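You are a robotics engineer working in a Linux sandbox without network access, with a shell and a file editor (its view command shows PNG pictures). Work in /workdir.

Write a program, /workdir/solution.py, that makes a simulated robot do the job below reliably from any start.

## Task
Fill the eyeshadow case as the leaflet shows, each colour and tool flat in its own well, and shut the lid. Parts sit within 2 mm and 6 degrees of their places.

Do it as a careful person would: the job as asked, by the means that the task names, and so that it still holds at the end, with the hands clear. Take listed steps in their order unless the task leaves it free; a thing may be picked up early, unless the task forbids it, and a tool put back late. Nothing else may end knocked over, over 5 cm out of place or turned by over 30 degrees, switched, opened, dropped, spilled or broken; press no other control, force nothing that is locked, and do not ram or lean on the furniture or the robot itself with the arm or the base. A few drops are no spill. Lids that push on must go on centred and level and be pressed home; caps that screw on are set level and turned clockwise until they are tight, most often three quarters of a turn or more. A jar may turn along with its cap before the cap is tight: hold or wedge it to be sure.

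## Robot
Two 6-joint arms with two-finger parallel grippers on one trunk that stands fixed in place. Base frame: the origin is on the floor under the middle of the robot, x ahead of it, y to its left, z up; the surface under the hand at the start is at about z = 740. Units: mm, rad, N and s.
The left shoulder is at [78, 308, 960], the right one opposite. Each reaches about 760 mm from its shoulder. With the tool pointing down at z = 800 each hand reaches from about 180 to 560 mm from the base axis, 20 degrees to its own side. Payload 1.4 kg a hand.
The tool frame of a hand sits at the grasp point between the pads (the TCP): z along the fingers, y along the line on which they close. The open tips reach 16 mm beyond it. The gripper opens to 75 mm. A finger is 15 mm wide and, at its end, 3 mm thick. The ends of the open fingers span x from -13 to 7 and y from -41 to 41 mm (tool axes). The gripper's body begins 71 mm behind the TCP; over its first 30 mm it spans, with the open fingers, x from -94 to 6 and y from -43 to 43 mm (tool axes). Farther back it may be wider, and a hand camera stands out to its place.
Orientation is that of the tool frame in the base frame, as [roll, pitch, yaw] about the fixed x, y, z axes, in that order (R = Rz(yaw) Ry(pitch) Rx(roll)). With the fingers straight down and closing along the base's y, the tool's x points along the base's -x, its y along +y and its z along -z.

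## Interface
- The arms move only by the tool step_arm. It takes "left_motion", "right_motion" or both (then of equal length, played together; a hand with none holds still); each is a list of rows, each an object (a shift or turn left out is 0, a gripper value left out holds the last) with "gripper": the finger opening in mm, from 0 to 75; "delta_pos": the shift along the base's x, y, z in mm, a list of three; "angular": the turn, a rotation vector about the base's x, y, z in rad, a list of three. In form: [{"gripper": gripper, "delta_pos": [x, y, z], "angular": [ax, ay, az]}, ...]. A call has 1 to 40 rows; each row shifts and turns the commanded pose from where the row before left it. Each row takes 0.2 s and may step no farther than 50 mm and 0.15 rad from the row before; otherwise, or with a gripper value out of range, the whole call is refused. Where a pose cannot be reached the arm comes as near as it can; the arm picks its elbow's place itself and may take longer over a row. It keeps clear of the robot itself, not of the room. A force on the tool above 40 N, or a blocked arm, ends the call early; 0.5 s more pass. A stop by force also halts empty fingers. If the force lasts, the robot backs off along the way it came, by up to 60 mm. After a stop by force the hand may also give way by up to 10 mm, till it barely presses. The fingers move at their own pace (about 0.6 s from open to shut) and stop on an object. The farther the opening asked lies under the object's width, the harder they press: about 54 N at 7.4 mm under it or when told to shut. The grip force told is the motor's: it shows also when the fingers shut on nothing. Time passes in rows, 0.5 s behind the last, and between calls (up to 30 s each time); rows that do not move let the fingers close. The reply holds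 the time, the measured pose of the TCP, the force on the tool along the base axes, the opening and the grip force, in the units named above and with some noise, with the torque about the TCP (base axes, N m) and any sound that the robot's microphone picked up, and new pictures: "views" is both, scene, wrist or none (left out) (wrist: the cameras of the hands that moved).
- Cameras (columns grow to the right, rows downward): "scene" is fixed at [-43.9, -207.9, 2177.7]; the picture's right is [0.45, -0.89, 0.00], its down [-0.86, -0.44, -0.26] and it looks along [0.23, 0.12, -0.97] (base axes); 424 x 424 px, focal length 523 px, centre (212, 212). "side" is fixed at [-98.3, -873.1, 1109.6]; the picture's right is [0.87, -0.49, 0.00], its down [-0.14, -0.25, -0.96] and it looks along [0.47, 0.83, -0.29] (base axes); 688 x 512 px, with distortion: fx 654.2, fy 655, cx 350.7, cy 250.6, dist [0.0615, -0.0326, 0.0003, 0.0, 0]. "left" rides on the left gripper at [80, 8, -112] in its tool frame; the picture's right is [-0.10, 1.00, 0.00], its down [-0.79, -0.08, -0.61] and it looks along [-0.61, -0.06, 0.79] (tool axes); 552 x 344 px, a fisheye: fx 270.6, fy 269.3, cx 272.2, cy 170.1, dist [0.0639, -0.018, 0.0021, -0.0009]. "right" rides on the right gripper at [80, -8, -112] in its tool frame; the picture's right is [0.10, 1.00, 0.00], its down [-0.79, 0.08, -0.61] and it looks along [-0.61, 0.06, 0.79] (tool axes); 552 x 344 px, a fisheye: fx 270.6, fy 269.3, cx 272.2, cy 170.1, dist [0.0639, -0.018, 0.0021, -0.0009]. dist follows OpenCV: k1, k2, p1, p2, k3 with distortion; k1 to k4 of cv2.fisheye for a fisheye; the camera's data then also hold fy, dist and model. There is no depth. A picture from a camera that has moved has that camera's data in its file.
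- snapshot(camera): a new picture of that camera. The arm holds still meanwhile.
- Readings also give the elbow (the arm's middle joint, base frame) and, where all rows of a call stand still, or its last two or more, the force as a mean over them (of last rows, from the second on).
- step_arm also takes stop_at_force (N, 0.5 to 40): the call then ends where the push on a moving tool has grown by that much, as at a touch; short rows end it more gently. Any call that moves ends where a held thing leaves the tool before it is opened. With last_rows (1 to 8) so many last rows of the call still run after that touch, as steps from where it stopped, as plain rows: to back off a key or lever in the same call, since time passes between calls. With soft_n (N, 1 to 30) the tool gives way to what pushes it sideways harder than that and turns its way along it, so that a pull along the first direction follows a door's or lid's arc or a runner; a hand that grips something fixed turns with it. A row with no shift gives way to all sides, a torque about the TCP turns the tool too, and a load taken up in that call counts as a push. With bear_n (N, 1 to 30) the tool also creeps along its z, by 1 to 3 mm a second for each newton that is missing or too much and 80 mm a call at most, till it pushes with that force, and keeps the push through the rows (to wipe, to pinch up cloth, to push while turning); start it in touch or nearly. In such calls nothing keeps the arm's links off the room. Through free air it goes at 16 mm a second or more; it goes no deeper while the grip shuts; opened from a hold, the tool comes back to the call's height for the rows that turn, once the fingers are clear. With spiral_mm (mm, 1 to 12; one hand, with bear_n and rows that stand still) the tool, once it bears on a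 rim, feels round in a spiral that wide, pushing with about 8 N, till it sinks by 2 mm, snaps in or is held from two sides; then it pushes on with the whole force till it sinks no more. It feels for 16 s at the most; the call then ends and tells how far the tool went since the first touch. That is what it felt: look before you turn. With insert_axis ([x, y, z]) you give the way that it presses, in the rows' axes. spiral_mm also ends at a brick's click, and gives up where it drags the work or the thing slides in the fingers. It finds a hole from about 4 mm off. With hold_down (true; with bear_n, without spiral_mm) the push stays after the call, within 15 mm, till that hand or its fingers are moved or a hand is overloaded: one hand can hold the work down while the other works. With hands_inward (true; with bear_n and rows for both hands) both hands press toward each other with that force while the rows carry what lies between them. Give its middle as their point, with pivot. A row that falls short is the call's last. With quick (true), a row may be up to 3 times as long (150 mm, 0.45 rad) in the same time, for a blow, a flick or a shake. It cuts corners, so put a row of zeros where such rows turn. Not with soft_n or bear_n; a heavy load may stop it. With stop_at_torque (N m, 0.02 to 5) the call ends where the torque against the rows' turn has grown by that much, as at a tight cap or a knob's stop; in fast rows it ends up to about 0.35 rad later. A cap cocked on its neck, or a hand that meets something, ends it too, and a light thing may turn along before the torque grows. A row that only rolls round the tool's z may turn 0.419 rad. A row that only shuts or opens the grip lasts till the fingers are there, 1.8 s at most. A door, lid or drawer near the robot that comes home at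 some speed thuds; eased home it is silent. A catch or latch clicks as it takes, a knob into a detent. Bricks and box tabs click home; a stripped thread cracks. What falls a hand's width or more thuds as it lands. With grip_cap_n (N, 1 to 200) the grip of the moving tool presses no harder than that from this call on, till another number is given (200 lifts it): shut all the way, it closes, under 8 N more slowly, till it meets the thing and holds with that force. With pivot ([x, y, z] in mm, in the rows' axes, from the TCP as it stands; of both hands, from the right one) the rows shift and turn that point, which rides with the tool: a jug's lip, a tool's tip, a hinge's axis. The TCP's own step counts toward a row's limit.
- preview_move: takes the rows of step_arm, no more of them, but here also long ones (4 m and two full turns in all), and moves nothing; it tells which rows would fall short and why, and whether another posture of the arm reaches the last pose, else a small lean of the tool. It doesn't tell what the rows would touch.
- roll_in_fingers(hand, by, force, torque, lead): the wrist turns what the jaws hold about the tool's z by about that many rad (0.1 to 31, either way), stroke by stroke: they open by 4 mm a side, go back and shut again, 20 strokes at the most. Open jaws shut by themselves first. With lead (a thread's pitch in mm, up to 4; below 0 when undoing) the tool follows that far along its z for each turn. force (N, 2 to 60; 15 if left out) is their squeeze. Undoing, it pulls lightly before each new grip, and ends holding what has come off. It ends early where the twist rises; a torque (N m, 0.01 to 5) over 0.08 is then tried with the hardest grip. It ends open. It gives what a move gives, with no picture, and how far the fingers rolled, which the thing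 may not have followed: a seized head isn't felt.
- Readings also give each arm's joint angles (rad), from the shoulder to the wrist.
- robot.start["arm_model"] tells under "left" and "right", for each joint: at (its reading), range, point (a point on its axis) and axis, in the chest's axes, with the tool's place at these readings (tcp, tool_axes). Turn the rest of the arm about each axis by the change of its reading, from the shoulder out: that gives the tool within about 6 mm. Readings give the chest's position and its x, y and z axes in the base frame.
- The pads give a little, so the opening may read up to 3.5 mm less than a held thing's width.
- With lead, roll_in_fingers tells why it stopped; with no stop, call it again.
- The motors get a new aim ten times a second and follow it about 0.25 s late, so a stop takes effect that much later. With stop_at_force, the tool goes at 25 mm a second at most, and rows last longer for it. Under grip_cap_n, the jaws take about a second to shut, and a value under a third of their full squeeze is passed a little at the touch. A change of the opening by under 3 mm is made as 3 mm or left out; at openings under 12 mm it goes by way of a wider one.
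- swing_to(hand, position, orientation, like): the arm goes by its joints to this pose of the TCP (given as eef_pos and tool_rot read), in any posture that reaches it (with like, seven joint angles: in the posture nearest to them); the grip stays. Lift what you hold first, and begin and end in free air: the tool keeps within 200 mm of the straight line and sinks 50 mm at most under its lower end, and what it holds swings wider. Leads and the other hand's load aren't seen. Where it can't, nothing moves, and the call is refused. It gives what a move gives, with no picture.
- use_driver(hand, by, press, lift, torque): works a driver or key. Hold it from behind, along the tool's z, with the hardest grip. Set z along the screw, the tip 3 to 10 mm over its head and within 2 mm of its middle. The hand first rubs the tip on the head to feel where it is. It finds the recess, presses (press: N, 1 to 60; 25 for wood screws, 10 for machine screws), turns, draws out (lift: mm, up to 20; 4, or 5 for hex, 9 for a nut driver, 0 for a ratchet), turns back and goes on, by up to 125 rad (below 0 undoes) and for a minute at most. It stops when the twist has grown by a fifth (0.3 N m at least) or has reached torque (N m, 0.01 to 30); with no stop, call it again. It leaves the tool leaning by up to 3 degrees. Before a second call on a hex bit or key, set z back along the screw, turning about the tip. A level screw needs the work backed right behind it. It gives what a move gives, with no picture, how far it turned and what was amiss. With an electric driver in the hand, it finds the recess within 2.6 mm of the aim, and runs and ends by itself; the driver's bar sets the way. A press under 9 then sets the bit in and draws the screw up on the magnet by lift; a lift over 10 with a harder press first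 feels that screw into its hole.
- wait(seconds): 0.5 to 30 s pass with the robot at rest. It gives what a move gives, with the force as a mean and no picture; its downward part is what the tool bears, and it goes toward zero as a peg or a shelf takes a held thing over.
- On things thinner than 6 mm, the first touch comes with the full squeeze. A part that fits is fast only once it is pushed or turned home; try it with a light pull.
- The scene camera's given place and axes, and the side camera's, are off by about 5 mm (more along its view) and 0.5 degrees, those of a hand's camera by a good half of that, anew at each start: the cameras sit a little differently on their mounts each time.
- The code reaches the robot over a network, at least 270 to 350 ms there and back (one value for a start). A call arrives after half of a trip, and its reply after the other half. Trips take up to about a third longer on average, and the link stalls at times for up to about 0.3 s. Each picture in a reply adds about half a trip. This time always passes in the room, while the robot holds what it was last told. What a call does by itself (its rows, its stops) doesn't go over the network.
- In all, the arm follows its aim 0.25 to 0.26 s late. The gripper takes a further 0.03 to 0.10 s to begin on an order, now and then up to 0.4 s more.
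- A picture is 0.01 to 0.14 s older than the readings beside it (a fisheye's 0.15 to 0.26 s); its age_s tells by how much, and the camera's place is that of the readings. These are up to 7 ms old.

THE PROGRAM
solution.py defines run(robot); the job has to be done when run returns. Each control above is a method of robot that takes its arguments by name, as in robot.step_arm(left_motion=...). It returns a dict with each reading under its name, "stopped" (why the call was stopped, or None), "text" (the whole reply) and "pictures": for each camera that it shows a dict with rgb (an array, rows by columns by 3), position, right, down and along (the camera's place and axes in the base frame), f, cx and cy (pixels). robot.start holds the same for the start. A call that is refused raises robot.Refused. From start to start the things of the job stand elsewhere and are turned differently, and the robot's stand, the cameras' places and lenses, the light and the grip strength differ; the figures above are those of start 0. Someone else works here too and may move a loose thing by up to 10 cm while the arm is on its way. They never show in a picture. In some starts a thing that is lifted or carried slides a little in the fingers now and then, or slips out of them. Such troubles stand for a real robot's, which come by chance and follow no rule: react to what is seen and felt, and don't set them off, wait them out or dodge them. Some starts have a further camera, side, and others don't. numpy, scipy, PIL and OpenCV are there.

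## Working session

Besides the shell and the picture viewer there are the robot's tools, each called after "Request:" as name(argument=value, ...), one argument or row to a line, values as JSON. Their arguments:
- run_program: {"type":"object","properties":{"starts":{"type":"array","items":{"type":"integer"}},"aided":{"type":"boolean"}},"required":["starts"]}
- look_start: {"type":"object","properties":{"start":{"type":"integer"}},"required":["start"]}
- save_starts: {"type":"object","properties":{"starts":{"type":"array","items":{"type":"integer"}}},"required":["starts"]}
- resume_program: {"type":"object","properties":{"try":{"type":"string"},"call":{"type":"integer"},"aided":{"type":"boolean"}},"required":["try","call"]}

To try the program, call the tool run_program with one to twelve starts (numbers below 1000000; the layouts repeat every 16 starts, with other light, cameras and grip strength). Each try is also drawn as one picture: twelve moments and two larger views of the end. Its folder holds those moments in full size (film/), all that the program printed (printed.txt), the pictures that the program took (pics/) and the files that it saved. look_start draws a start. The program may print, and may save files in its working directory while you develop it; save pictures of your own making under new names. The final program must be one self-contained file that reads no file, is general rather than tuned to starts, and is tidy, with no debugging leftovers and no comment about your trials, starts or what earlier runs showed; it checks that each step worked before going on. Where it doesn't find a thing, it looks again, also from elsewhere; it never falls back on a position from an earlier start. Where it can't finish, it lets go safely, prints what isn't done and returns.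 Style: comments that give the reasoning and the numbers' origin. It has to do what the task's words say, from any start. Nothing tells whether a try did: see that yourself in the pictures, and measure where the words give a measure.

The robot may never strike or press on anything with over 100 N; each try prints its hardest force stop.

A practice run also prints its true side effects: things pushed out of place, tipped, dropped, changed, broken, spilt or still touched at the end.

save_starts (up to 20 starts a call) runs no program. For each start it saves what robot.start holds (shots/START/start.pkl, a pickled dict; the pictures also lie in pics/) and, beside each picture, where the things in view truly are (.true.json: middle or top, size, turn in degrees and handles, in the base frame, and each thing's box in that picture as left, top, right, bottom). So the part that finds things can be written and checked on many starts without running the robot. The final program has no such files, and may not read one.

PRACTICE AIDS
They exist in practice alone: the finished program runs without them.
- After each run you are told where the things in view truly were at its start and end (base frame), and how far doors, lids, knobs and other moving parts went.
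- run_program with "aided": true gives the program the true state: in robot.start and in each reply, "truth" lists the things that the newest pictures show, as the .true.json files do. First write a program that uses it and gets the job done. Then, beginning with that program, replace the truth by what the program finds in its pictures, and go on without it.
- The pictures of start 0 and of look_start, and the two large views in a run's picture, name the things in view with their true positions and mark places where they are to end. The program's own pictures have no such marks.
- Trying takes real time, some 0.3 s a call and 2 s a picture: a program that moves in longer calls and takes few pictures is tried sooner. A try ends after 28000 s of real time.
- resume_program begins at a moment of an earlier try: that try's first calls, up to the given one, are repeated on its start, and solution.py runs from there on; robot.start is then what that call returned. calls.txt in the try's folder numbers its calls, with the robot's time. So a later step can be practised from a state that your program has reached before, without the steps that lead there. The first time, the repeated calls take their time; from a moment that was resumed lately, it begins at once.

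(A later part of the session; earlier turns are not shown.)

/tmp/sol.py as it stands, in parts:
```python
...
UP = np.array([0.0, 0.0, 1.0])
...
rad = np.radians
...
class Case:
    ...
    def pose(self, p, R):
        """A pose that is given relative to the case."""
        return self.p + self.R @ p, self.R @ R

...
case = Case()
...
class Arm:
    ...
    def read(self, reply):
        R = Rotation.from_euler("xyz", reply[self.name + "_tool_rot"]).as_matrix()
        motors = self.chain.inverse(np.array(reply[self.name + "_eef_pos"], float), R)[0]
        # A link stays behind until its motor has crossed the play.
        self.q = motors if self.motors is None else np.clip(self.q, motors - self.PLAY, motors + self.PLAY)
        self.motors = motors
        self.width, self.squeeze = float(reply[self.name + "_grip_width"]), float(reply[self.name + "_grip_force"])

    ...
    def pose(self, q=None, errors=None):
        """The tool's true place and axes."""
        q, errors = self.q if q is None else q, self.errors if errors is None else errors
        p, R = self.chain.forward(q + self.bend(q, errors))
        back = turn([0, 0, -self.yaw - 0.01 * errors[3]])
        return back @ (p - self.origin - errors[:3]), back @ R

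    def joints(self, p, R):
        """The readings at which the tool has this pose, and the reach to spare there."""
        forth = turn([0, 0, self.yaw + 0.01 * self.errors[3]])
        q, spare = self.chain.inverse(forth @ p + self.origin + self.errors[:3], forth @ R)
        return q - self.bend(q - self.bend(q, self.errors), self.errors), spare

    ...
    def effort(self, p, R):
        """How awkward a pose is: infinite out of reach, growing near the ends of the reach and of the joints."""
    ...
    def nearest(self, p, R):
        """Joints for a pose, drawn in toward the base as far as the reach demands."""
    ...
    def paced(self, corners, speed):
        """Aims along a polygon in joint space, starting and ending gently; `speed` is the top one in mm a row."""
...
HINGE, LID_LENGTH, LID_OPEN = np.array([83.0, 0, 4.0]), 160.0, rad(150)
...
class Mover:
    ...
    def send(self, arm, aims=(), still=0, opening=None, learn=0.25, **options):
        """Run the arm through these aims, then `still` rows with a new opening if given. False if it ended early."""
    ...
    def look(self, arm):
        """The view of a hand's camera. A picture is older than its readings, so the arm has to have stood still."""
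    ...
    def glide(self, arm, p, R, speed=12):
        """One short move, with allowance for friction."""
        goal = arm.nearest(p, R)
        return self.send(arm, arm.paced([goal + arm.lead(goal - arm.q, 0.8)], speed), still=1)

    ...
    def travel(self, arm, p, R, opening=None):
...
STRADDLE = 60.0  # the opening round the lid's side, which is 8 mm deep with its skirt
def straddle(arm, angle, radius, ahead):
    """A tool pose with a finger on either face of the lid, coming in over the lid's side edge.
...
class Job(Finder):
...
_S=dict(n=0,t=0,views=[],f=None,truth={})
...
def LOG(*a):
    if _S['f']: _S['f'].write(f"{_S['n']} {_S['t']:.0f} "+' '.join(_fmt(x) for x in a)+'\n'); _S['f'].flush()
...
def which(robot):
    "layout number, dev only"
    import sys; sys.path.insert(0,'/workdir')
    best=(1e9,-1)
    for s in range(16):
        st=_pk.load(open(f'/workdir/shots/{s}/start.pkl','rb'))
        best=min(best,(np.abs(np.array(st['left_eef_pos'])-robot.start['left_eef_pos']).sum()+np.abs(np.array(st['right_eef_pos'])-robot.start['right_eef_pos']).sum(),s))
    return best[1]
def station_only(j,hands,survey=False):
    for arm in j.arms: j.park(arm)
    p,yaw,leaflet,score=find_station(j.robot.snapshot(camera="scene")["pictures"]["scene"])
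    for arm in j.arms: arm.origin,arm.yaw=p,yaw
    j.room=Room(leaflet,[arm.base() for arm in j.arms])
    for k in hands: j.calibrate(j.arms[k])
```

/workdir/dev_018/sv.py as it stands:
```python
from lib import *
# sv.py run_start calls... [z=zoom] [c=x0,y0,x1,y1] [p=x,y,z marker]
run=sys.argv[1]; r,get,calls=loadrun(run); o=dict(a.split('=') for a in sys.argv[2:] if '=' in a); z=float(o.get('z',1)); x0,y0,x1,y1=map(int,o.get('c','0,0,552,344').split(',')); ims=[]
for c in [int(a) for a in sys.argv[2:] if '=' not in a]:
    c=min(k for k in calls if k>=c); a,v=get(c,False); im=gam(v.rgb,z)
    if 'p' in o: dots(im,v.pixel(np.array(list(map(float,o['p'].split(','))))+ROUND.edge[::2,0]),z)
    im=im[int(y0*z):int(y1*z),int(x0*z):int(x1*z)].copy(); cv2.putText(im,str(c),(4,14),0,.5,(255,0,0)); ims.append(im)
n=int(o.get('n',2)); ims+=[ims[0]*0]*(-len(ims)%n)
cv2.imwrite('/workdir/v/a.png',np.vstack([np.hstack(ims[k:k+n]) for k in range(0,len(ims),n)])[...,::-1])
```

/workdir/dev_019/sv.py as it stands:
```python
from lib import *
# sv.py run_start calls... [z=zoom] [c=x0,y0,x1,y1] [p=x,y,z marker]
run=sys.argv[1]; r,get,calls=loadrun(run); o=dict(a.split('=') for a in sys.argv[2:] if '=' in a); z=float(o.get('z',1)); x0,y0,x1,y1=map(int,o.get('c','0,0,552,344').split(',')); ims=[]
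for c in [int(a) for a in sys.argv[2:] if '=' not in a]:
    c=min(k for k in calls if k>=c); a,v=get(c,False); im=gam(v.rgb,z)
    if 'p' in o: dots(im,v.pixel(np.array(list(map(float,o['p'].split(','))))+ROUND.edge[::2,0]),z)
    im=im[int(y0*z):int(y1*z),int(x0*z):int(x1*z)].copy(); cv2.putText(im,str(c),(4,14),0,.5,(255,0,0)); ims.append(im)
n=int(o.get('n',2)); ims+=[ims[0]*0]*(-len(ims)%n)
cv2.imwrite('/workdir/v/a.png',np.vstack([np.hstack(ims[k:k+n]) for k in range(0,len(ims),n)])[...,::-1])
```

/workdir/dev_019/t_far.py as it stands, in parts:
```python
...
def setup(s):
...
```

View /workdir/v/a.png

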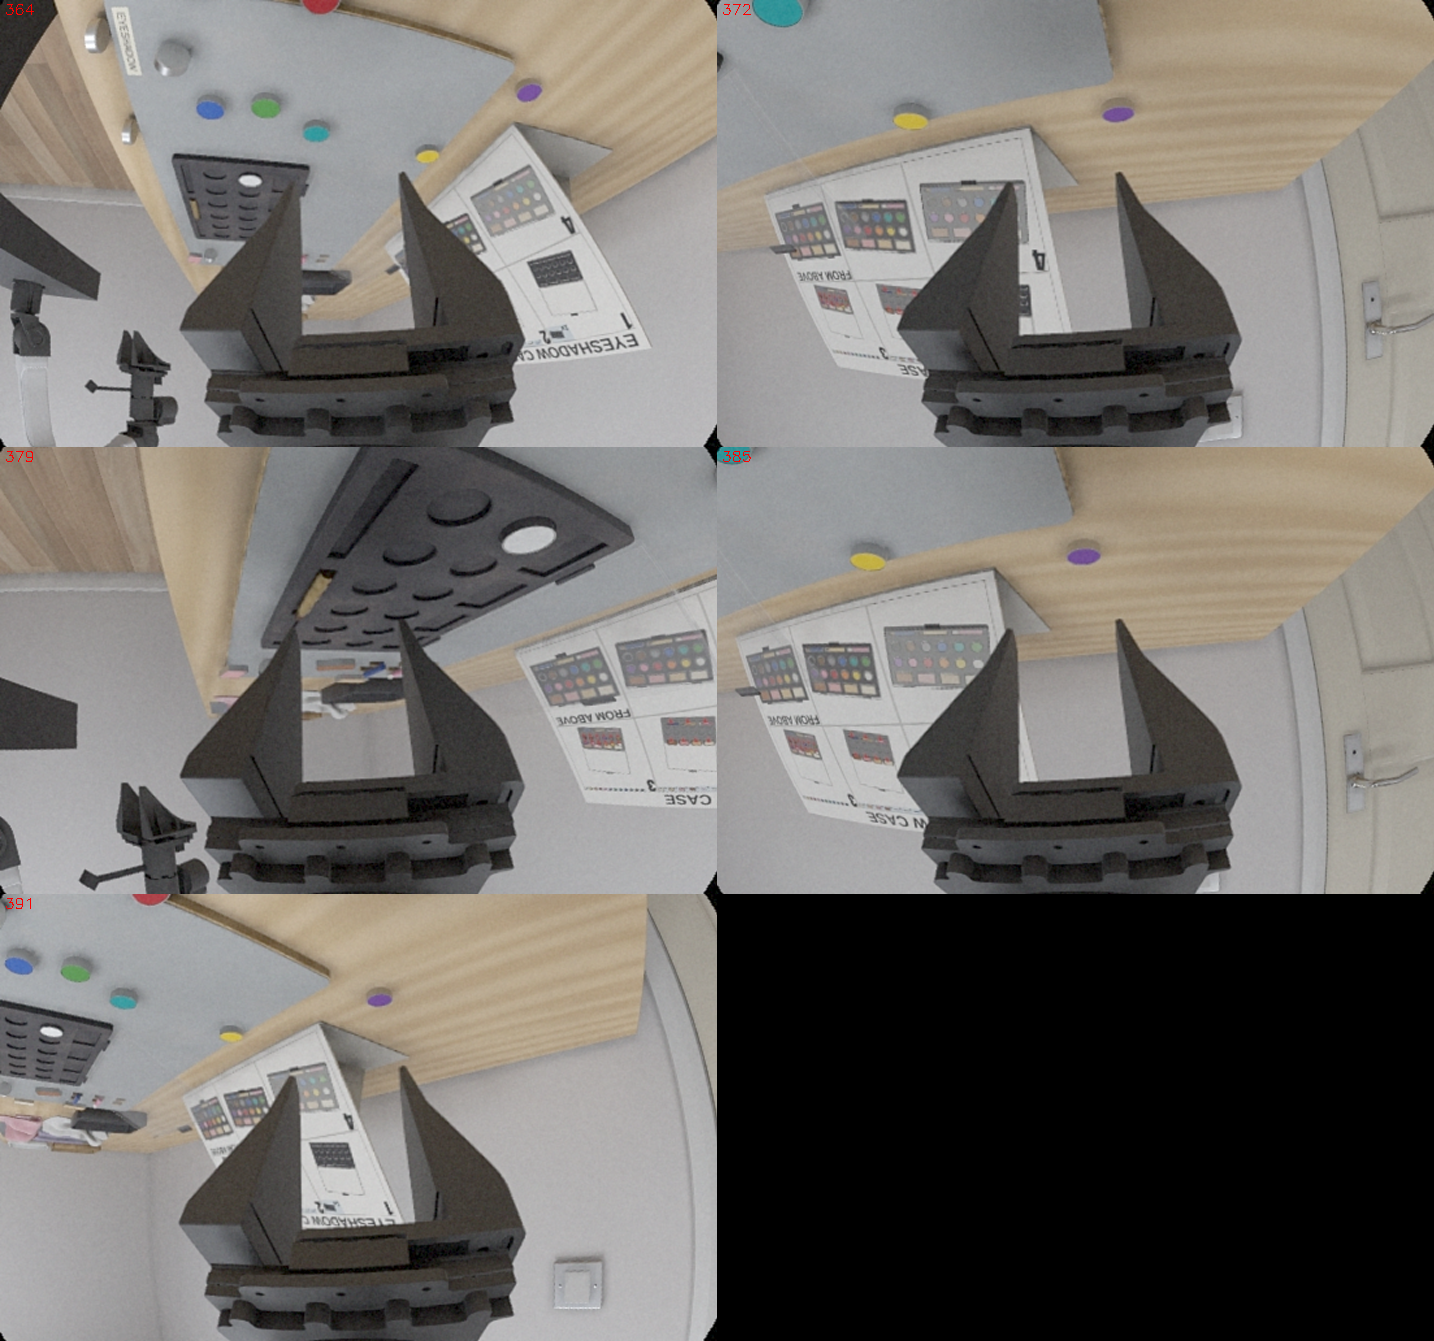

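View /workdir/runs/019_start93/film.png

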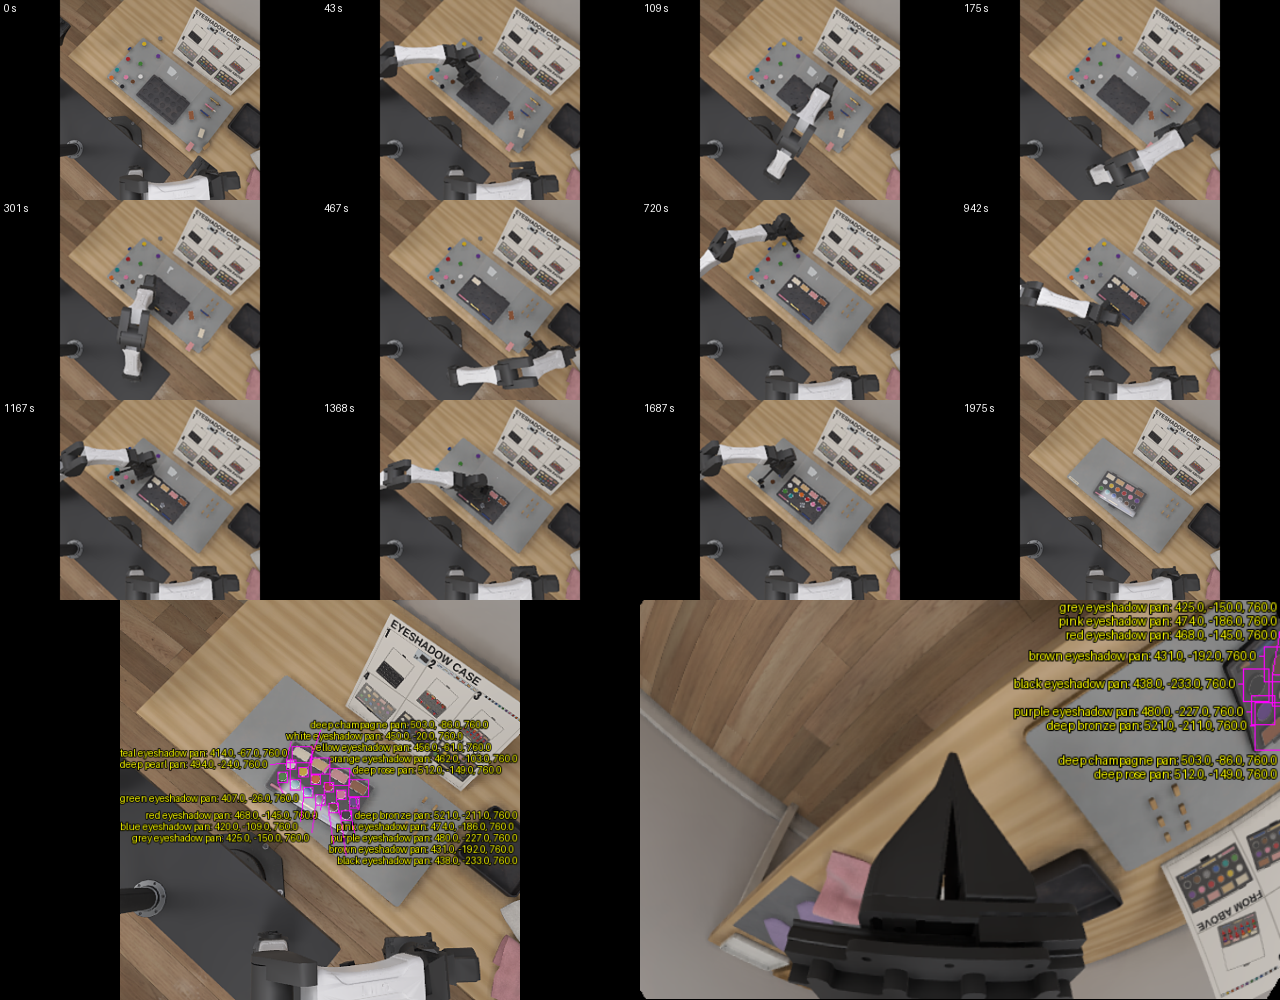

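```bash
cd /workdir/dev && python3 sv.py 019_start93 728 740 742 n=2 z=1.3; awk '$1>=868' ../runs/019_start90/log.txt | cut -c1-250; cat t_lid.py; cat e_lid.py
```

```text
869 2362 trim [-0.28 -0.91  0.01 -0.13 -0.02 -0.01  0.02  0.05 -0.01] 0.85
869 2362 sits? green 1 0.50 [ 0.3  -0.55  0.25] [1.06 0.12] -0.13 1.00
873 2374 trim [ 1.2  -0.33  1.36 -0.21 -0.03 -0.01  0.03  0.03 -0.06] 0.87
876 2387 swept [ -5.75   4.92 -14.49] (-0.50 0.20 -0.70)
880 2407 pressed 1.86 False (0.40 0.00 7.70)
884 2420 trim [ 3.06 -0.51 -1.49 -0.42 -0.12 -0.08 -0.44  0.38 -0.09] 0.96
888 2434 swept [ 12.69 -15.56   4.46] (1.60 -3.70 1.80)
891 2449 TEXT (heard: click)
892 2453 pressed 8.62 True (1.00 0.00 12.20)
894 2459 END cpu 319.27
from lib import *
class FakeRobot: pass
for s in range(16):
    S=pickle.load(open(f'../shots/{s}/start.pkl','rb')); r=FakeRobot(); r.start=S; j=Job(r)
    p,yaw,leaf,sc=find_station(S['pictures']['scene'])
    for a in j.arms: a.origin,a.yaw=p,yaw
    j.room=Room(leaf,[a.base() for a in j.arms]); j.room.lid_open=False; out=[]
    for a in j.arms:
        for rho,ah in ((120,.2),(120,.5),(100,.5),(100,.9)):
            P=[straddle(a,rad(f),rho,ah) for f in (150,120,90,60,35,20)]
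            out.append(f"{max(a.effort(*x) for x in P):.0f}/{max(j.room.crowding(*x,STRADDLE) for x in P):.0f}")
        out.append('|')
    print(s,p[:2],*out)
for a in j.arms:
  for f in (150,90,40,20):
    p,R=straddle(a,rad(f),120,.35); n=np.array([np.sin(rad(f)),0,np.cos(rad(f))]); o=[]
    for sd in(1,-1):
        X=p+np.array([[x,sd*STRADDLE/2,z] for z in np.arange(16,-50,-1.) for x in (6,-4-max(0,16-z)*.9)])@R.T; ins=X[:,1]*a.side<CASE[1]; d=((X-HINGE)@n)[ins]; o.append(('n',round(d.min()),round(d.max()),'tip',X[:2].round().tolist()))
    print(a.name,f,R[:,0],np.degrees(a.joints(p,R)[0]).round(),*o)

CAP=400
def lid_test(robot,k):
    j=Job(robot); station_only(j,[k]); arm=j.arms[k]
    def pic():
        try: robot.snapshot(camera="side")
        except Exception: robot.snapshot(camera="scene")
    global STRADDLE
    STRADDLE=60.0
    p,R=straddle(arm,LID_OPEN,120,.4)
    out=case.R@np.array([0,arm.side,0.])
    j.travel(arm,p-45*R[:,2]+20*out,R,STRADDLE)
    j.glide(arm,p,R)
    Q=[arm.nearest(*straddle(arm,rad(a),120,.4)) for a in np.linspace(150,40,12)[1:]]
    ok=j.send(arm,arm.paced(Q,12),still=2,learn=0)
    LOG('swept',ok,arm.pose()[0]-straddle(arm,rad(40),120,.4)[0],_S[arm.name+'F']); pic()
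    p,R=arm.pose()
    j.glide(arm,p+50*out+20*UP,R,10); pic()
    y=42.3*arm.side
    def over(a):
        tip=HINGE+135*np.array([-np.cos(a),0,np.sin(a)])+[0,y,0]
        R=min((tool_axes(arm.bearing(tip),rad(b)) for b in range(0,45,5)),key=lambda R:arm.effort(tip-TIP*R[:,2],R))
        return tip-TIP*R[:,2],R
    arm.opening=0.0
    p,R=over(rad(85)); here=arm.pose()[0]
    j.send(arm,arm.paced([arm.nearest(np.r_[here[:2],210],R),arm.nearest(np.r_[p[:2],210],R),arm.nearest(p,R)],35),still=1); pic()
    for a0,a1 in ((85,40),(40,20),(20,8)):
        j.send(arm,arm.paced([arm.nearest(*over(rad(a))) for a in np.linspace(a0,a1,5)[1:]],10),still=2,learn=0); pic()
        LOG('arc',a1,arm.pose()[0]+TIP*arm.pose()[1][:,2],_S[arm.name+'F'])
    p,R=over(0.0)
    for d in (0,5,10,15,20,25,30,35,40,45,50,60):
        j.send(arm,arm.paced([arm.nearest(p-d*UP,R)],5),still=2,learn=0)
        LOG('press',d,arm.pose()[0]+TIP*arm.pose()[1][:,2],j.reply[arm.name+'_mean force'] if arm.name+'_mean force' in j.reply else _S[arm.name+'F'],(arm.aim-arm.motors)*1e3,[k for k in j.reply if 'ound' in k])
        if j.reply['stopped']: break
    pic(); j.glide(arm,p+40*UP,R); j.look(arm); j.look_at(arm,np.array([-70,0,0.]),170,opening=60); j.park(arm); pic()
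def k_test(robot,k):
    j=Job(robot); station_only(j,[k]); arm=j.arms[k]; rec=[]
    def note(tag):
        q=arm.motors; p,R=arm.chain.forward(q)
        J=np.array([np.r_[(arm.chain.forward(q+1e-4*e)[0]-p)/1e3,turn_of(arm.chain.forward(q+1e-4*e)[1]@R.T)]/1e-4 for e in np.eye(6)])
        F=np.r_[j.reply.get(arm.name+'_mean force') or j.reply[arm.name+'_contact_force'],j.reply[arm.name+'_moment']]
        rec.append((tag,arm.aim-q,J@F,F,arm.pose())); LOG(tag,'lag',((arm.aim-q)*1e3).round(),'tau',J@F,'F',F[:3],'tip',arm.pose()[0]+TIP*arm.pose()[1][:,2])
    for x,y,pitch in ((-60,-200,0),(150,-180,25)):
        tip=np.array([x,y,BOARD_Z]); R=tool_axes(arm.bearing(tip),rad(pitch)); p=tip-TIP*R[:,2]
        j.travel(arm,p+20*UP,R,20); j.anchor(arm); j.glide(arm,p+6*UP,R,4); note('free')
        for d in (8,14,20,30,40):
            j.send(arm,arm.paced([arm.nearest(p-d*UP,R)],5),still=3,learn=0); note(f'down{d}')
        base=arm.aim.copy()
        for joint,amp in ((0,.04),(4,.10),(3,.08),(2,.04),(5,.15)):
            for s in (1,-1,0):
                j.send(arm,np.linspace(arm.aim,base+s*amp*np.eye(6)[joint],4)[1:],still=3,learn=0); note(f'j{joint+1} {s}')
        j.glide(arm,p+30*UP,R)
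    _pk.dump(rec,open('k.pkl','wb'))
def experiment(robot):
    w=which(robot); LOG('layout',w)
    if w==0: return lid_test(robot,0)
    if w==11: return lid_test(robot,1)
    k_test(robot,1)
```

View /workdir/v/a.png

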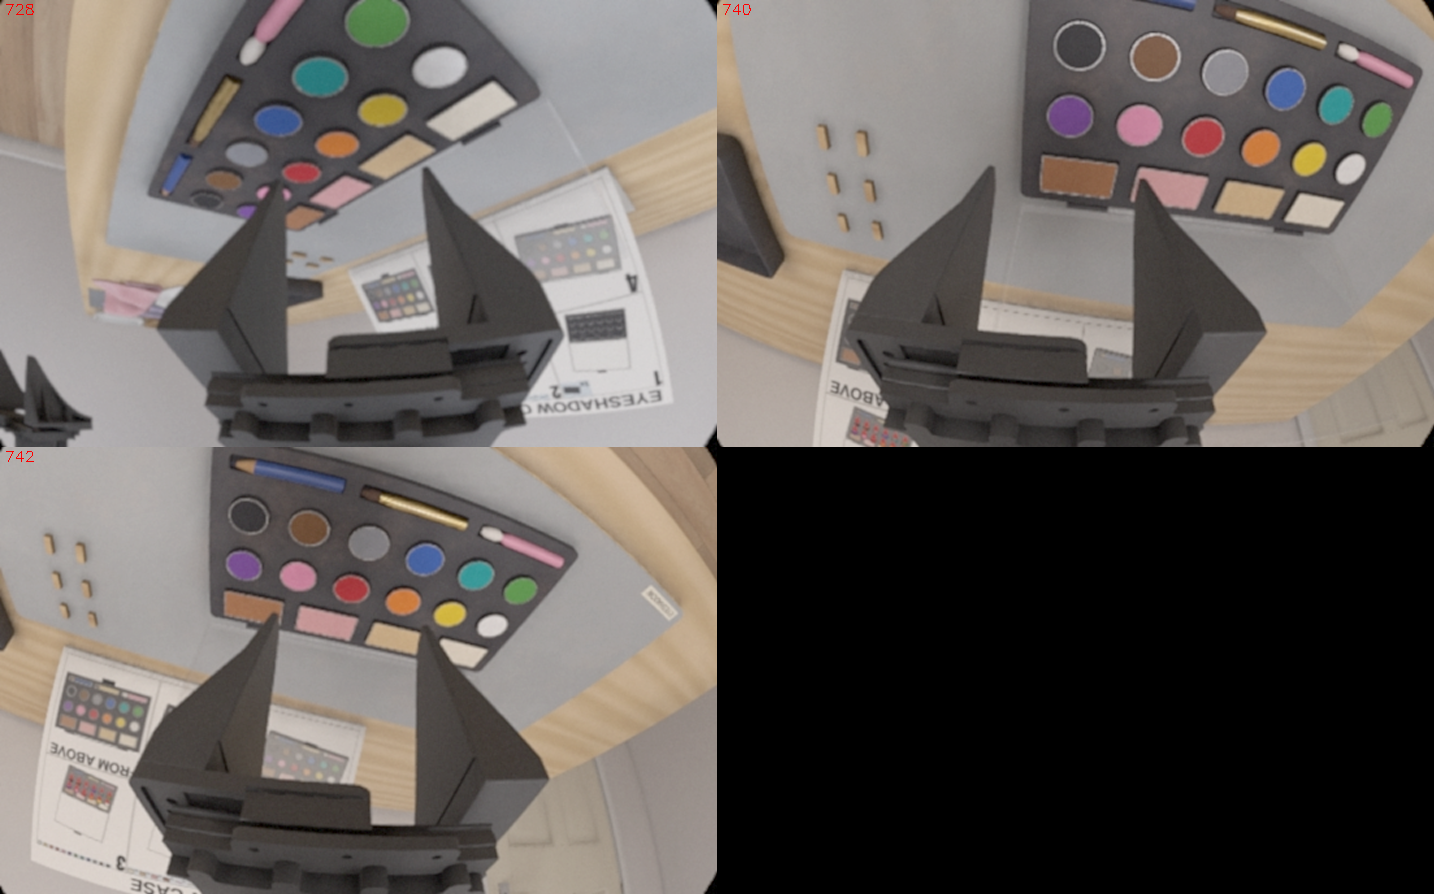

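```bash
cd /workdir && grep -l swept runs/*/log.txt | head -30; for f in $(grep -l "arc" runs/01[0-6]*/log.txt | head -3); do echo $f; grep -E "swept|arc|press |TEXT" $f | cut -c1-170 | head -24; done; python3 -c "
import pickle
r=pickle.load(open('runs/019_start93/rec.pkl','rb')); print(list(r['truth'])); print(r['truth'][list(r['truth'])[0]])"; cat runs/019_start93/printed.txt; ls shots/*/pics/*side.png
```

```text
runs/012_start0/log.txt
runs/013_start0/log.txt
runs/013_start11/log.txt
runs/017_start49/log.txt
runs/017_start50/log.txt
runs/017_start51/log.txt
runs/017_start52/log.txt
runs/017_start55/log.txt
runs/017_start56/log.txt
runs/017_start58/log.txt
runs/017_start59/log.txt
runs/017_start62/log.txt
runs/019_start81/log.txt
runs/019_start83/log.txt
runs/019_start84/log.txt
runs/019_start86/log.txt
runs/019_start87/log.txt
runs/019_start89/log.txt
runs/019_start90/log.txt
runs/019_start91/log.txt
runs/019_start93/log.txt
runs/019_start95/log.txt
runs/013_start0/log.txt
31 90 swept True [6.06 2.28 5.15] [-0. -0.  2.]
33 93 TEXT (heard: click)
38 103 arc 40 [-18.09  42.99  95.4 ] [-4.  5. -1.]
40 107 arc 20 [-41.01  43.47  56.29] [ 1. -0.  1.]
42 110 arc 8 [-46.73  43.43  32.16] [0. 0. 1.]
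43 113 press 0 [-48.82  42.42  12.05] (0.48 -0.06 1.16) [  4.12  12.26  10.69 -15.4    1.11  -1.48] ()
44 115 press 5 [-48.24  41.59  10.56] (-2.96 4.93 2.99) [  4.01  17.95  14.65 -21.07   2.23  -1.6 ] ()
45 116 press 10 [-48.23  41.49  10.26] (-2.31 3.94 5.30) [  3.89  25.04  20.48 -33.99   2.22  -1.72] ()
46 118 press 15 [-48.23  41.49  10.16] (-0.62 1.73 6.53) [  3.89  33.08  25.34 -46.88   2.22  -1.72] ()
47 120 press 20 [-48.34  41.63   9.76] (-0.92 1.53 8.95) [  4.42  41.8   27.66 -57.94   2.27  -1.19] ()
48 122 press 25 [-48.33  41.62   9.56] (1.42 -0.93 10.44) [  4.14  50.15  31.51 -70.14   2.24  -1.47] ()
49 124 press 30 [-48.33  41.59   9.26] (1.30 -0.62 13.06) [  3.85  58.62  34.73 -81.82   2.22  -1.76] ()
50 126 press 35 [-48.42  41.4    9.16] (-1.36 2.78 13.93) [  3.44  67.25  38.46 -94.17   2.19  -2.17] ()
51 128 press 40 [-48.44  41.41   8.86] (0.02 0.41 15.79) [   3.73   76.39   40.39 -105.25    2.21   -1.88] ()
52 129 press 45 [-48.34  41.29   8.66] (-0.46 1.65 17.27) [   3.48   85.08   43.59 -117.13    2.19   -2.13] ()
53 131 press 50 [-48.42  41.3    8.36] (-2.63 4.90 18.38) [   3.32   94.93   44.12 -127.5     2.18   -2.29] ()
54 134 press 60 [-48.42  41.2    7.86] (-2.21 4.15 21.72) [   3.19  114.52   45.77 -148.73    2.17   -2.42] ()
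runs/013_start11/log.txt
31 87 swept True [ 29.86 -19.11  18.88] [ 1. -8.  5.]
37 101 TEXT (heard: click)
38 101 arc 40 [-20.33 -44.39  84.62] [ 4.  3. -0.]
40 104 arc 20 [-43.28 -42.56  51.28] [ 2.  1. -0.]
42 107 arc 8 [-47.36 -43.    30.67] [-0. -0.  2.]
43 110 press 0 [-47.78 -41.91  12.81] (-0.46 -0.64 1.41) [ 5.12 17.28  5.37 -6.61  4.54 -0.81] ()
44 112 press 5 [-47.91 -41.67  11.41] (-0.20 -1.04 3.12) [  4.54  25.36   5.42 -12.7    5.5    0.61] ()
45 114 press 10 [-48.   -41.58  11.21] (0.57 -0.66 5.61) [  4.26  33.03  10.46 -25.42   5.5    0.32] ()
46 116 press 15 [-47.94 -41.53  10.91] (-0.47 -1.07 7.66) [  4.54  40.78  14.96 -37.66   5.5    0.61] ()
47 118 press 20 [-48.11 -41.68  10.21] (-0.33 -0.31 9.14) [  4.28  49.66  15.61 -47.19   5.5    0.35] ()
48 120 press 25 [-48.11 -41.69  10.01] (-0.17 -0.51 11.07) [  4.28  58.12  19.16 -59.21   5.5    0.35] ()
49 122 press 30 [-48.11 -41.69   9.81] (1.92 1.46 12.83) [  4.28  66.85  22.21 -70.98   5.5    0.35] ()
50 124 press 35 [-47.91 -41.48   9.91] (-1.14 -1.12 14.22) [  4.71  74.85  27.87 -84.65   5.47  -1.22] ()
51 126 press 40 [-47.9  -41.47   9.61] (-1.48 -1.44 15.11) [  5.    83.92  29.84 -95.68   5.48  -0.93] ()
52 128 press 45 [-47.91 -41.48   9.42] (-2.16 -2.30 17.28) [   4.71   93.64   31.35 -106.92    5.47   -1.22] ()
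53 130 press 50 [-47.81 -41.29   8.92] (-1.53 -1.46 19.00) [   4.25  101.02   35.52 -119.46    5.52    0.32] ()
54 132 press 60 [-48.   -41.02   8.42] (-3.09 -3.18 22.09) [   3.39  119.91   38.07 -141.91    5.54   -0.54] ()
['white eyeshadow pan', 'yellow eyeshadow pan', 'orange eyeshadow pan', 'red eyeshadow pan', 'pink eyeshadow pan', 'purple eyeshadow pan', 'green eyeshadow pan', 'teal eyeshadow pan', 'blue eyeshadow pan', 'grey eyeshadow pan', 'brown eyeshadow pan', 'black eyeshadow pan', 'deep pearl pan', 'deep champagne pan', 'deep rose pan', 'deep bronze pan']
{'name': 'white eyeshadow pan', 'centre': [450.0, -20.0, 760.0], 'size': [27.0, 27.0, 9.0], 'yaw': -85.0, 'tilt': 0, 'foot_top_z': [756.0, 765.0]}
The case is filled and shut.
shots/0/pics/000_side.png
shots/1/pics/000_side.png
shots/10/pics/000_side.png
shots/11/pics/000_side.png
shots/12/pics/000_side.png
shots/13/pics/000_side.png
shots/14/pics/000_side.png
shots/15/pics/000_side.png
shots/2/pics/000_side.png
shots/3/pics/000_side.png
shots/4/pics/000_side.png
shots/5/pics/000_side.png
shots/6/pics/000_side.png
shots/7/pics/000_side.png
shots/8/pics/000_side.png
shots/9/pics/000_side.png
```

```bash
cd /workdir/dev && cat > /tmp/t.py <<'E'
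from t_far import *
j,F=setup(13)
for a in j.arms:
  for f in (150,120,90,70,55):
    p,R=straddle(a,rad(f),120,.4)
    print(a.name,f,'p',p.round(),'x',R[:,0],'y',R[:,1],'z',R[:,2],np.degrees(a.joints(p,R)[0]).round(), round(a.effort(p,R),1))
    for sd in (1,-1):
        X=p+np.array([[6,sd*30,17],[-4,sd*30,17],[-54,sd*32,-40],[6,sd*30,-45]])@R.T
        D=X-HINGE; print('    finger',sd,'angle',np.degrees(np.arctan2(D[:,2],-D[:,0])).round(),'r',np.hypot(D[:,0],D[:,2]).round(),'y',X[:,1].round())
    X=p+np.array([[80,0,-112],[8,0,-65],[-94,0,-65]])@R.T; D=X-HINGE; print('    cam,body angle',np.degrees(np.arctan2(D[:,2],-D[:,0])).round(),'r',np.hypot(D[:,0],D[:,2]).round(),'y',X[:,1].round())
E
python3 -c "exec(open('/tmp/t.py').read())"; cat e_full.py build.py; ls ../runs/013_start11/pics | tail -30
```

```text
left 150 p [189. 114.  63.] x [-0.7  -0.14 -0.7 ] y [ 0.52  0.57 -0.64] z [ 0.49 -0.81 -0.32] [ 21.  67.  66. -20.  55.  28.] 4.3
    finger 1 angle [167. 165. 148. 152.] r [129. 138. 167. 108.] y [116. 117. 172. 166.]
    finger -1 angle [144. 144. 130. 126.] r [116. 126. 169. 109.] y [ 82.  83. 135. 132.]
    cam,body angle [ 84. 133. 134.] r [ 39. 101. 202.] y [193. 165. 179.]
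left 120 p [145. 114. 106.] x [-0.37  0.25 -0.89] y [ 0.81  0.55 -0.18] z [ 0.45 -0.8  -0.41] [ 25.  50.  82. -14.  58.  -4.] 3.7
    finger 1 angle [137. 136. 119. 120.] r [125. 133. 184. 127.] y [118. 116. 150. 168.]
    finger -1 angle [114. 114. 102.  97.] r [105. 114. 177. 121.] y [ 85.  83. 115. 135.]
    cam,body angle [ 77. 104. 108.] r [ 78. 125. 223.] y [223. 168. 142.]
left 90 p [ 83. 120. 123.] x [ 0.    0.53 -0.85] y [0.91 0.34 0.21] z [ 0.4  -0.78 -0.48] [ 30.  36.  99. -12.  62. -31.] 3.2
    finger 1 angle [107. 106.  94.  94.] r [118. 126. 192. 143.] y [120. 115. 133. 168.]
    finger -1 angle [79. 79. 76. 71.] r [102. 110. 183. 137.] y [ 99.  94. 111. 148.]
    cam,body angle [67. 80. 84.] r [115. 146. 232.] y [249. 174. 121.]
left 70 p [ 41. 124. 118.] x [ 0.2   0.62 -0.76] y [0.9  0.18 0.39] z [ 0.38 -0.76 -0.53] [ 33.  30. 110. -14.  65. -44.] 2.9
    finger 1 angle [86. 86. 78. 78.] r [112. 120. 192. 148.] y [121. 114. 127. 168.]
    finger -1 angle [55. 57. 59. 55.] r [108. 115. 190. 148.] y [110. 104. 116. 157.]
    cam,body angle [59. 66. 69.] r [131. 156. 235.] y [260. 179. 115.]
left 55 p [ 13. 128. 105.] x [ 0.33  0.66 -0.67] y [0.87 0.05 0.48] z [ 0.35 -0.75 -0.56] [ 36.  27. 117. -17.  67. -52.] 2.8
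    finger 1 angle [70. 70. 67. 67.] r [108. 115. 190. 148.] y [121. 114. 124. 167.]
    finger -1 angle [39. 41. 48. 44.] r [114. 121. 194. 154.] y [118. 111. 121. 164.]
    cam,body angle [53. 55. 58.] r [138. 160. 236.] y [265. 182. 115.]
right 150 p [ 189. -114.   63.] x [-0.7   0.14 -0.7 ] y [-0.52  0.57  0.64] z [ 0.49  0.81 -0.32] [-11.  63.  68.   5.  27.  -1.] 4.3
    finger 1 angle [144. 144. 130. 126.] r [116. 126. 169. 109.] y [ -82.  -83. -135. -132.]
    finger -1 angle [167. 165. 148. 152.] r [129. 138. 167. 108.] y [-116. -117. -172. -166.]
    cam,body angle [ 84. 133. 134.] r [ 39. 101. 202.] y [-193. -165. -179.]
right 120 p [ 145. -114.  106.] x [-0.37 -0.25 -0.89] y [-0.81  0.55  0.18] z [ 0.45  0.8  -0.41] [-10.  45.  85.  15.  30. -39.] 3.8
    finger 1 angle [114. 114. 102.  97.] r [105. 114. 177. 121.] y [ -85.  -83. -115. -135.]
    finger -1 angle [137. 136. 119. 120.] r [125. 133. 184. 127.] y [-118. -116. -150. -168.]
    cam,body angle [ 77. 104. 108.] r [ 78. 125. 223.] y [-223. -168. -142.]
right 90 p [  83. -120.  123.] x [ 0.   -0.53 -0.85] y [-0.91  0.34 -0.21] z [ 0.4   0.78 -0.48] [-11.  30. 103.  21.  33. -74.] 3.4
    finger 1 angle [79. 79. 76. 71.] r [102. 110. 183. 137.] y [ -99.  -94. -111. -148.]
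    finger -1 angle [107. 106.  94.  94.] r [118. 126. 192. 143.] y [-120. -115. -133. -168.]
    cam,body angle [67. 80. 84.] r [115. 146. 232.] y [-249. -174. -121.]
right 70 p [  41. -124.  118.] x [ 0.2  -0.62 -0.76] y [-0.9   0.18 -0.39] z [ 0.38  0.76 -0.53] [-12.  22. 114.  23.  34. -93.] 3.3
    finger 1 angle [55. 57. 59. 55.] r [108. 115. 190. 148.] y [-110. -104. -116. -157.]
    finger -1 angle [86. 86. 78. 78.] r [112. 120. 192. 148.] y [-121. -114. -127. -168.]
    cam,body angle [59. 66. 69.] r [131. 156. 235.] y [-260. -179. -115.]
right 55 p [  13. -128.  105.] x [ 0.33 -0.66 -0.67] y [-0.87  0.05 -0.48] z [ 0.35  0.75 -0.56] [ -13.   19.  122.   23.   36. -106.] 3.8
    finger 1 angle [39. 41. 48. 44.] r [114. 121. 194. 154.] y [-118. -111. -121. -164.]
    finger -1 angle [70. 70. 67. 67.] r [108. 115. 190. 148.] y [-121. -114. -124. -167.]
    cam,body angle [53. 55. 58.] r [138. 160. 236.] y [-265. -182. -115.]
CAP=3900
import glob,sys,re,os
os.chdir(os.path.dirname(os.path.abspath(__file__)))
src=''.join(open(f).read() for f in sorted(glob.glob('p[0-9]_*.py')))
if 'final' in sys.argv: src=''.join(l for l in src.splitlines(True) if '#DEV' not in l)
else: src+=open('devtail.py').read()+''.join(open(f).read() for f in sys.argv[1:])
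compile(src,'s','exec'); open('../solution.py','w').write(src); print(len(src.splitlines()),'lines')
027_right.json
027_right.png
030_right.json
030_right.png
033_right.json
033_right.png
036_right.json
036_right.png
038_right.json
038_right.png
045_side.json
045_side.png
047_side.json
047_side.png
050_side.json
050_side.png
052_side.json
052_side.png
055_side.json
055_side.png
057_side.json
057_side.png
074_side.json
074_side.png
076_right.json
076_right.png
079_right.json
079_right.png
081_side.json
081_side.png
```

```bash
cd /workdir && cat > /tmp/t.py <<'E'
import cv2,glob,numpy as np
ims=[]
for d in ('013_start11','013_start0'):
    fs=sorted(glob.glob(f'runs/{d}/pics/*side.png'))[1:4]; print(fs)
    ims.append(np.hstack([cv2.resize(cv2.imread(f),None,fx=.9,fy=.9) for f in fs]))
w=min(i.shape[1] for i in ims); cv2.imwrite('v/a.png',np.vstack([i[:,:w] for i in ims]))
E
python3 /tmp/t.py
```

```text
['runs/013_start11/pics/045_side.png', 'runs/013_start11/pics/047_side.png', 'runs/013_start11/pics/050_side.png']
['runs/013_start0/pics/045_side.png', 'runs/013_start0/pics/047_side.png', 'runs/013_start0/pics/050_side.png']
```

View /workdir/v/a.png

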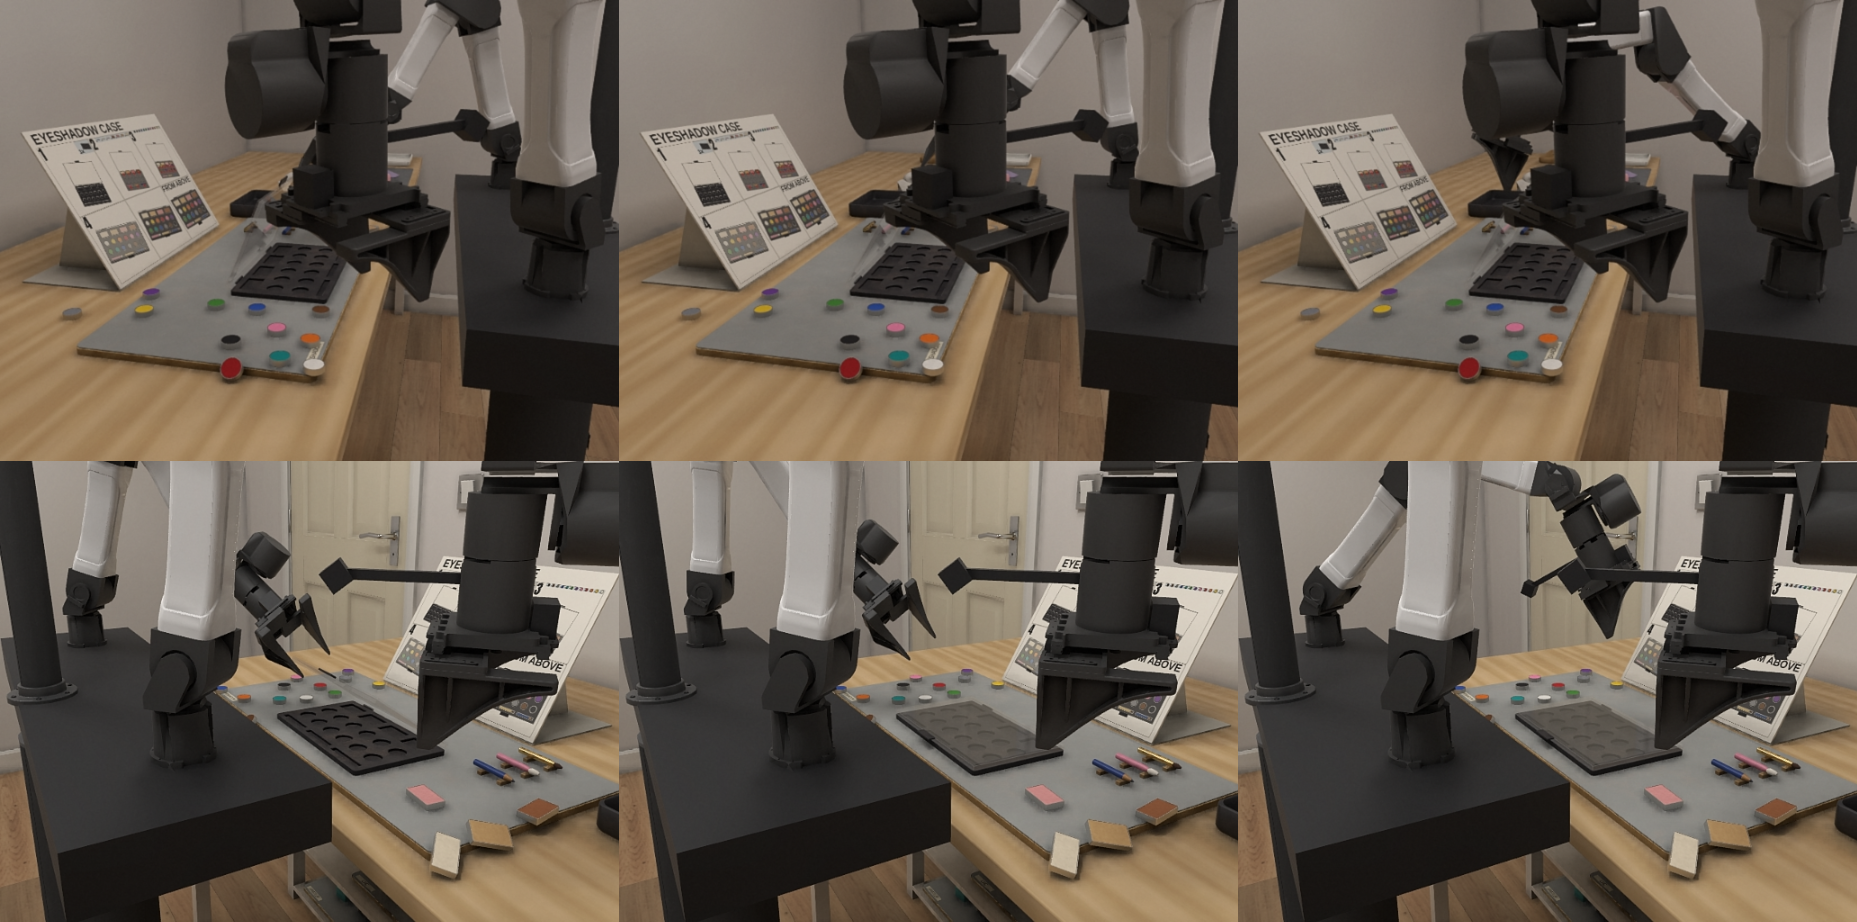

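```bash
cd /workdir/dev && cat > e_lid2.py <<'E'

CAP=400
def experiment(robot):
    w=which(robot); LOG('layout',w); k=int(w in (11,10))
    j=Job(robot); station_only(j,[k]); arm=j.arms[k]
    def pic():
        try: robot.snapshot(camera="side")
        except Exception: robot.snapshot(camera="scene")
    out=case.R[:,1]*arm.side
    for shift in (70,0):
        def at(a):
            p,R=straddle(arm,rad(a),120,.4); return p+shift*out,R
        p,R=at(150)
        j.travel(arm,p-45*R[:,2]+20*out,R,STRADDLE); j.glide(arm,p,R)
        A=[150,130,110,90,75,60,45,30]
        for a0,a1 in zip(A,A[1:]):
            j.send(arm,arm.paced([arm.nearest(*at(a)) for a in np.linspace(a0,a1,3)[1:]],12),still=2,learn=0)
            LOG('sweep',shift,a1,arm.pose()[0]-at(a1)[0],'cmd',arm.pose(arm.aim)[0]-at(a1)[0],'lag',((arm.aim-arm.motors)*1e3).round(),'F',_S[arm.name+'F'],np.degrees(arm.q).round())
            if not shift: j.look(arm); pic()
        p,R=arm.pose()
        j.glide(arm,p+50*out+20*UP,R,10)
    pic(); LOG('range',np.degrees(arm.chain.range).round().tolist())
E
python3 build.py e_lid2.py
```

```text
2326 lines
```

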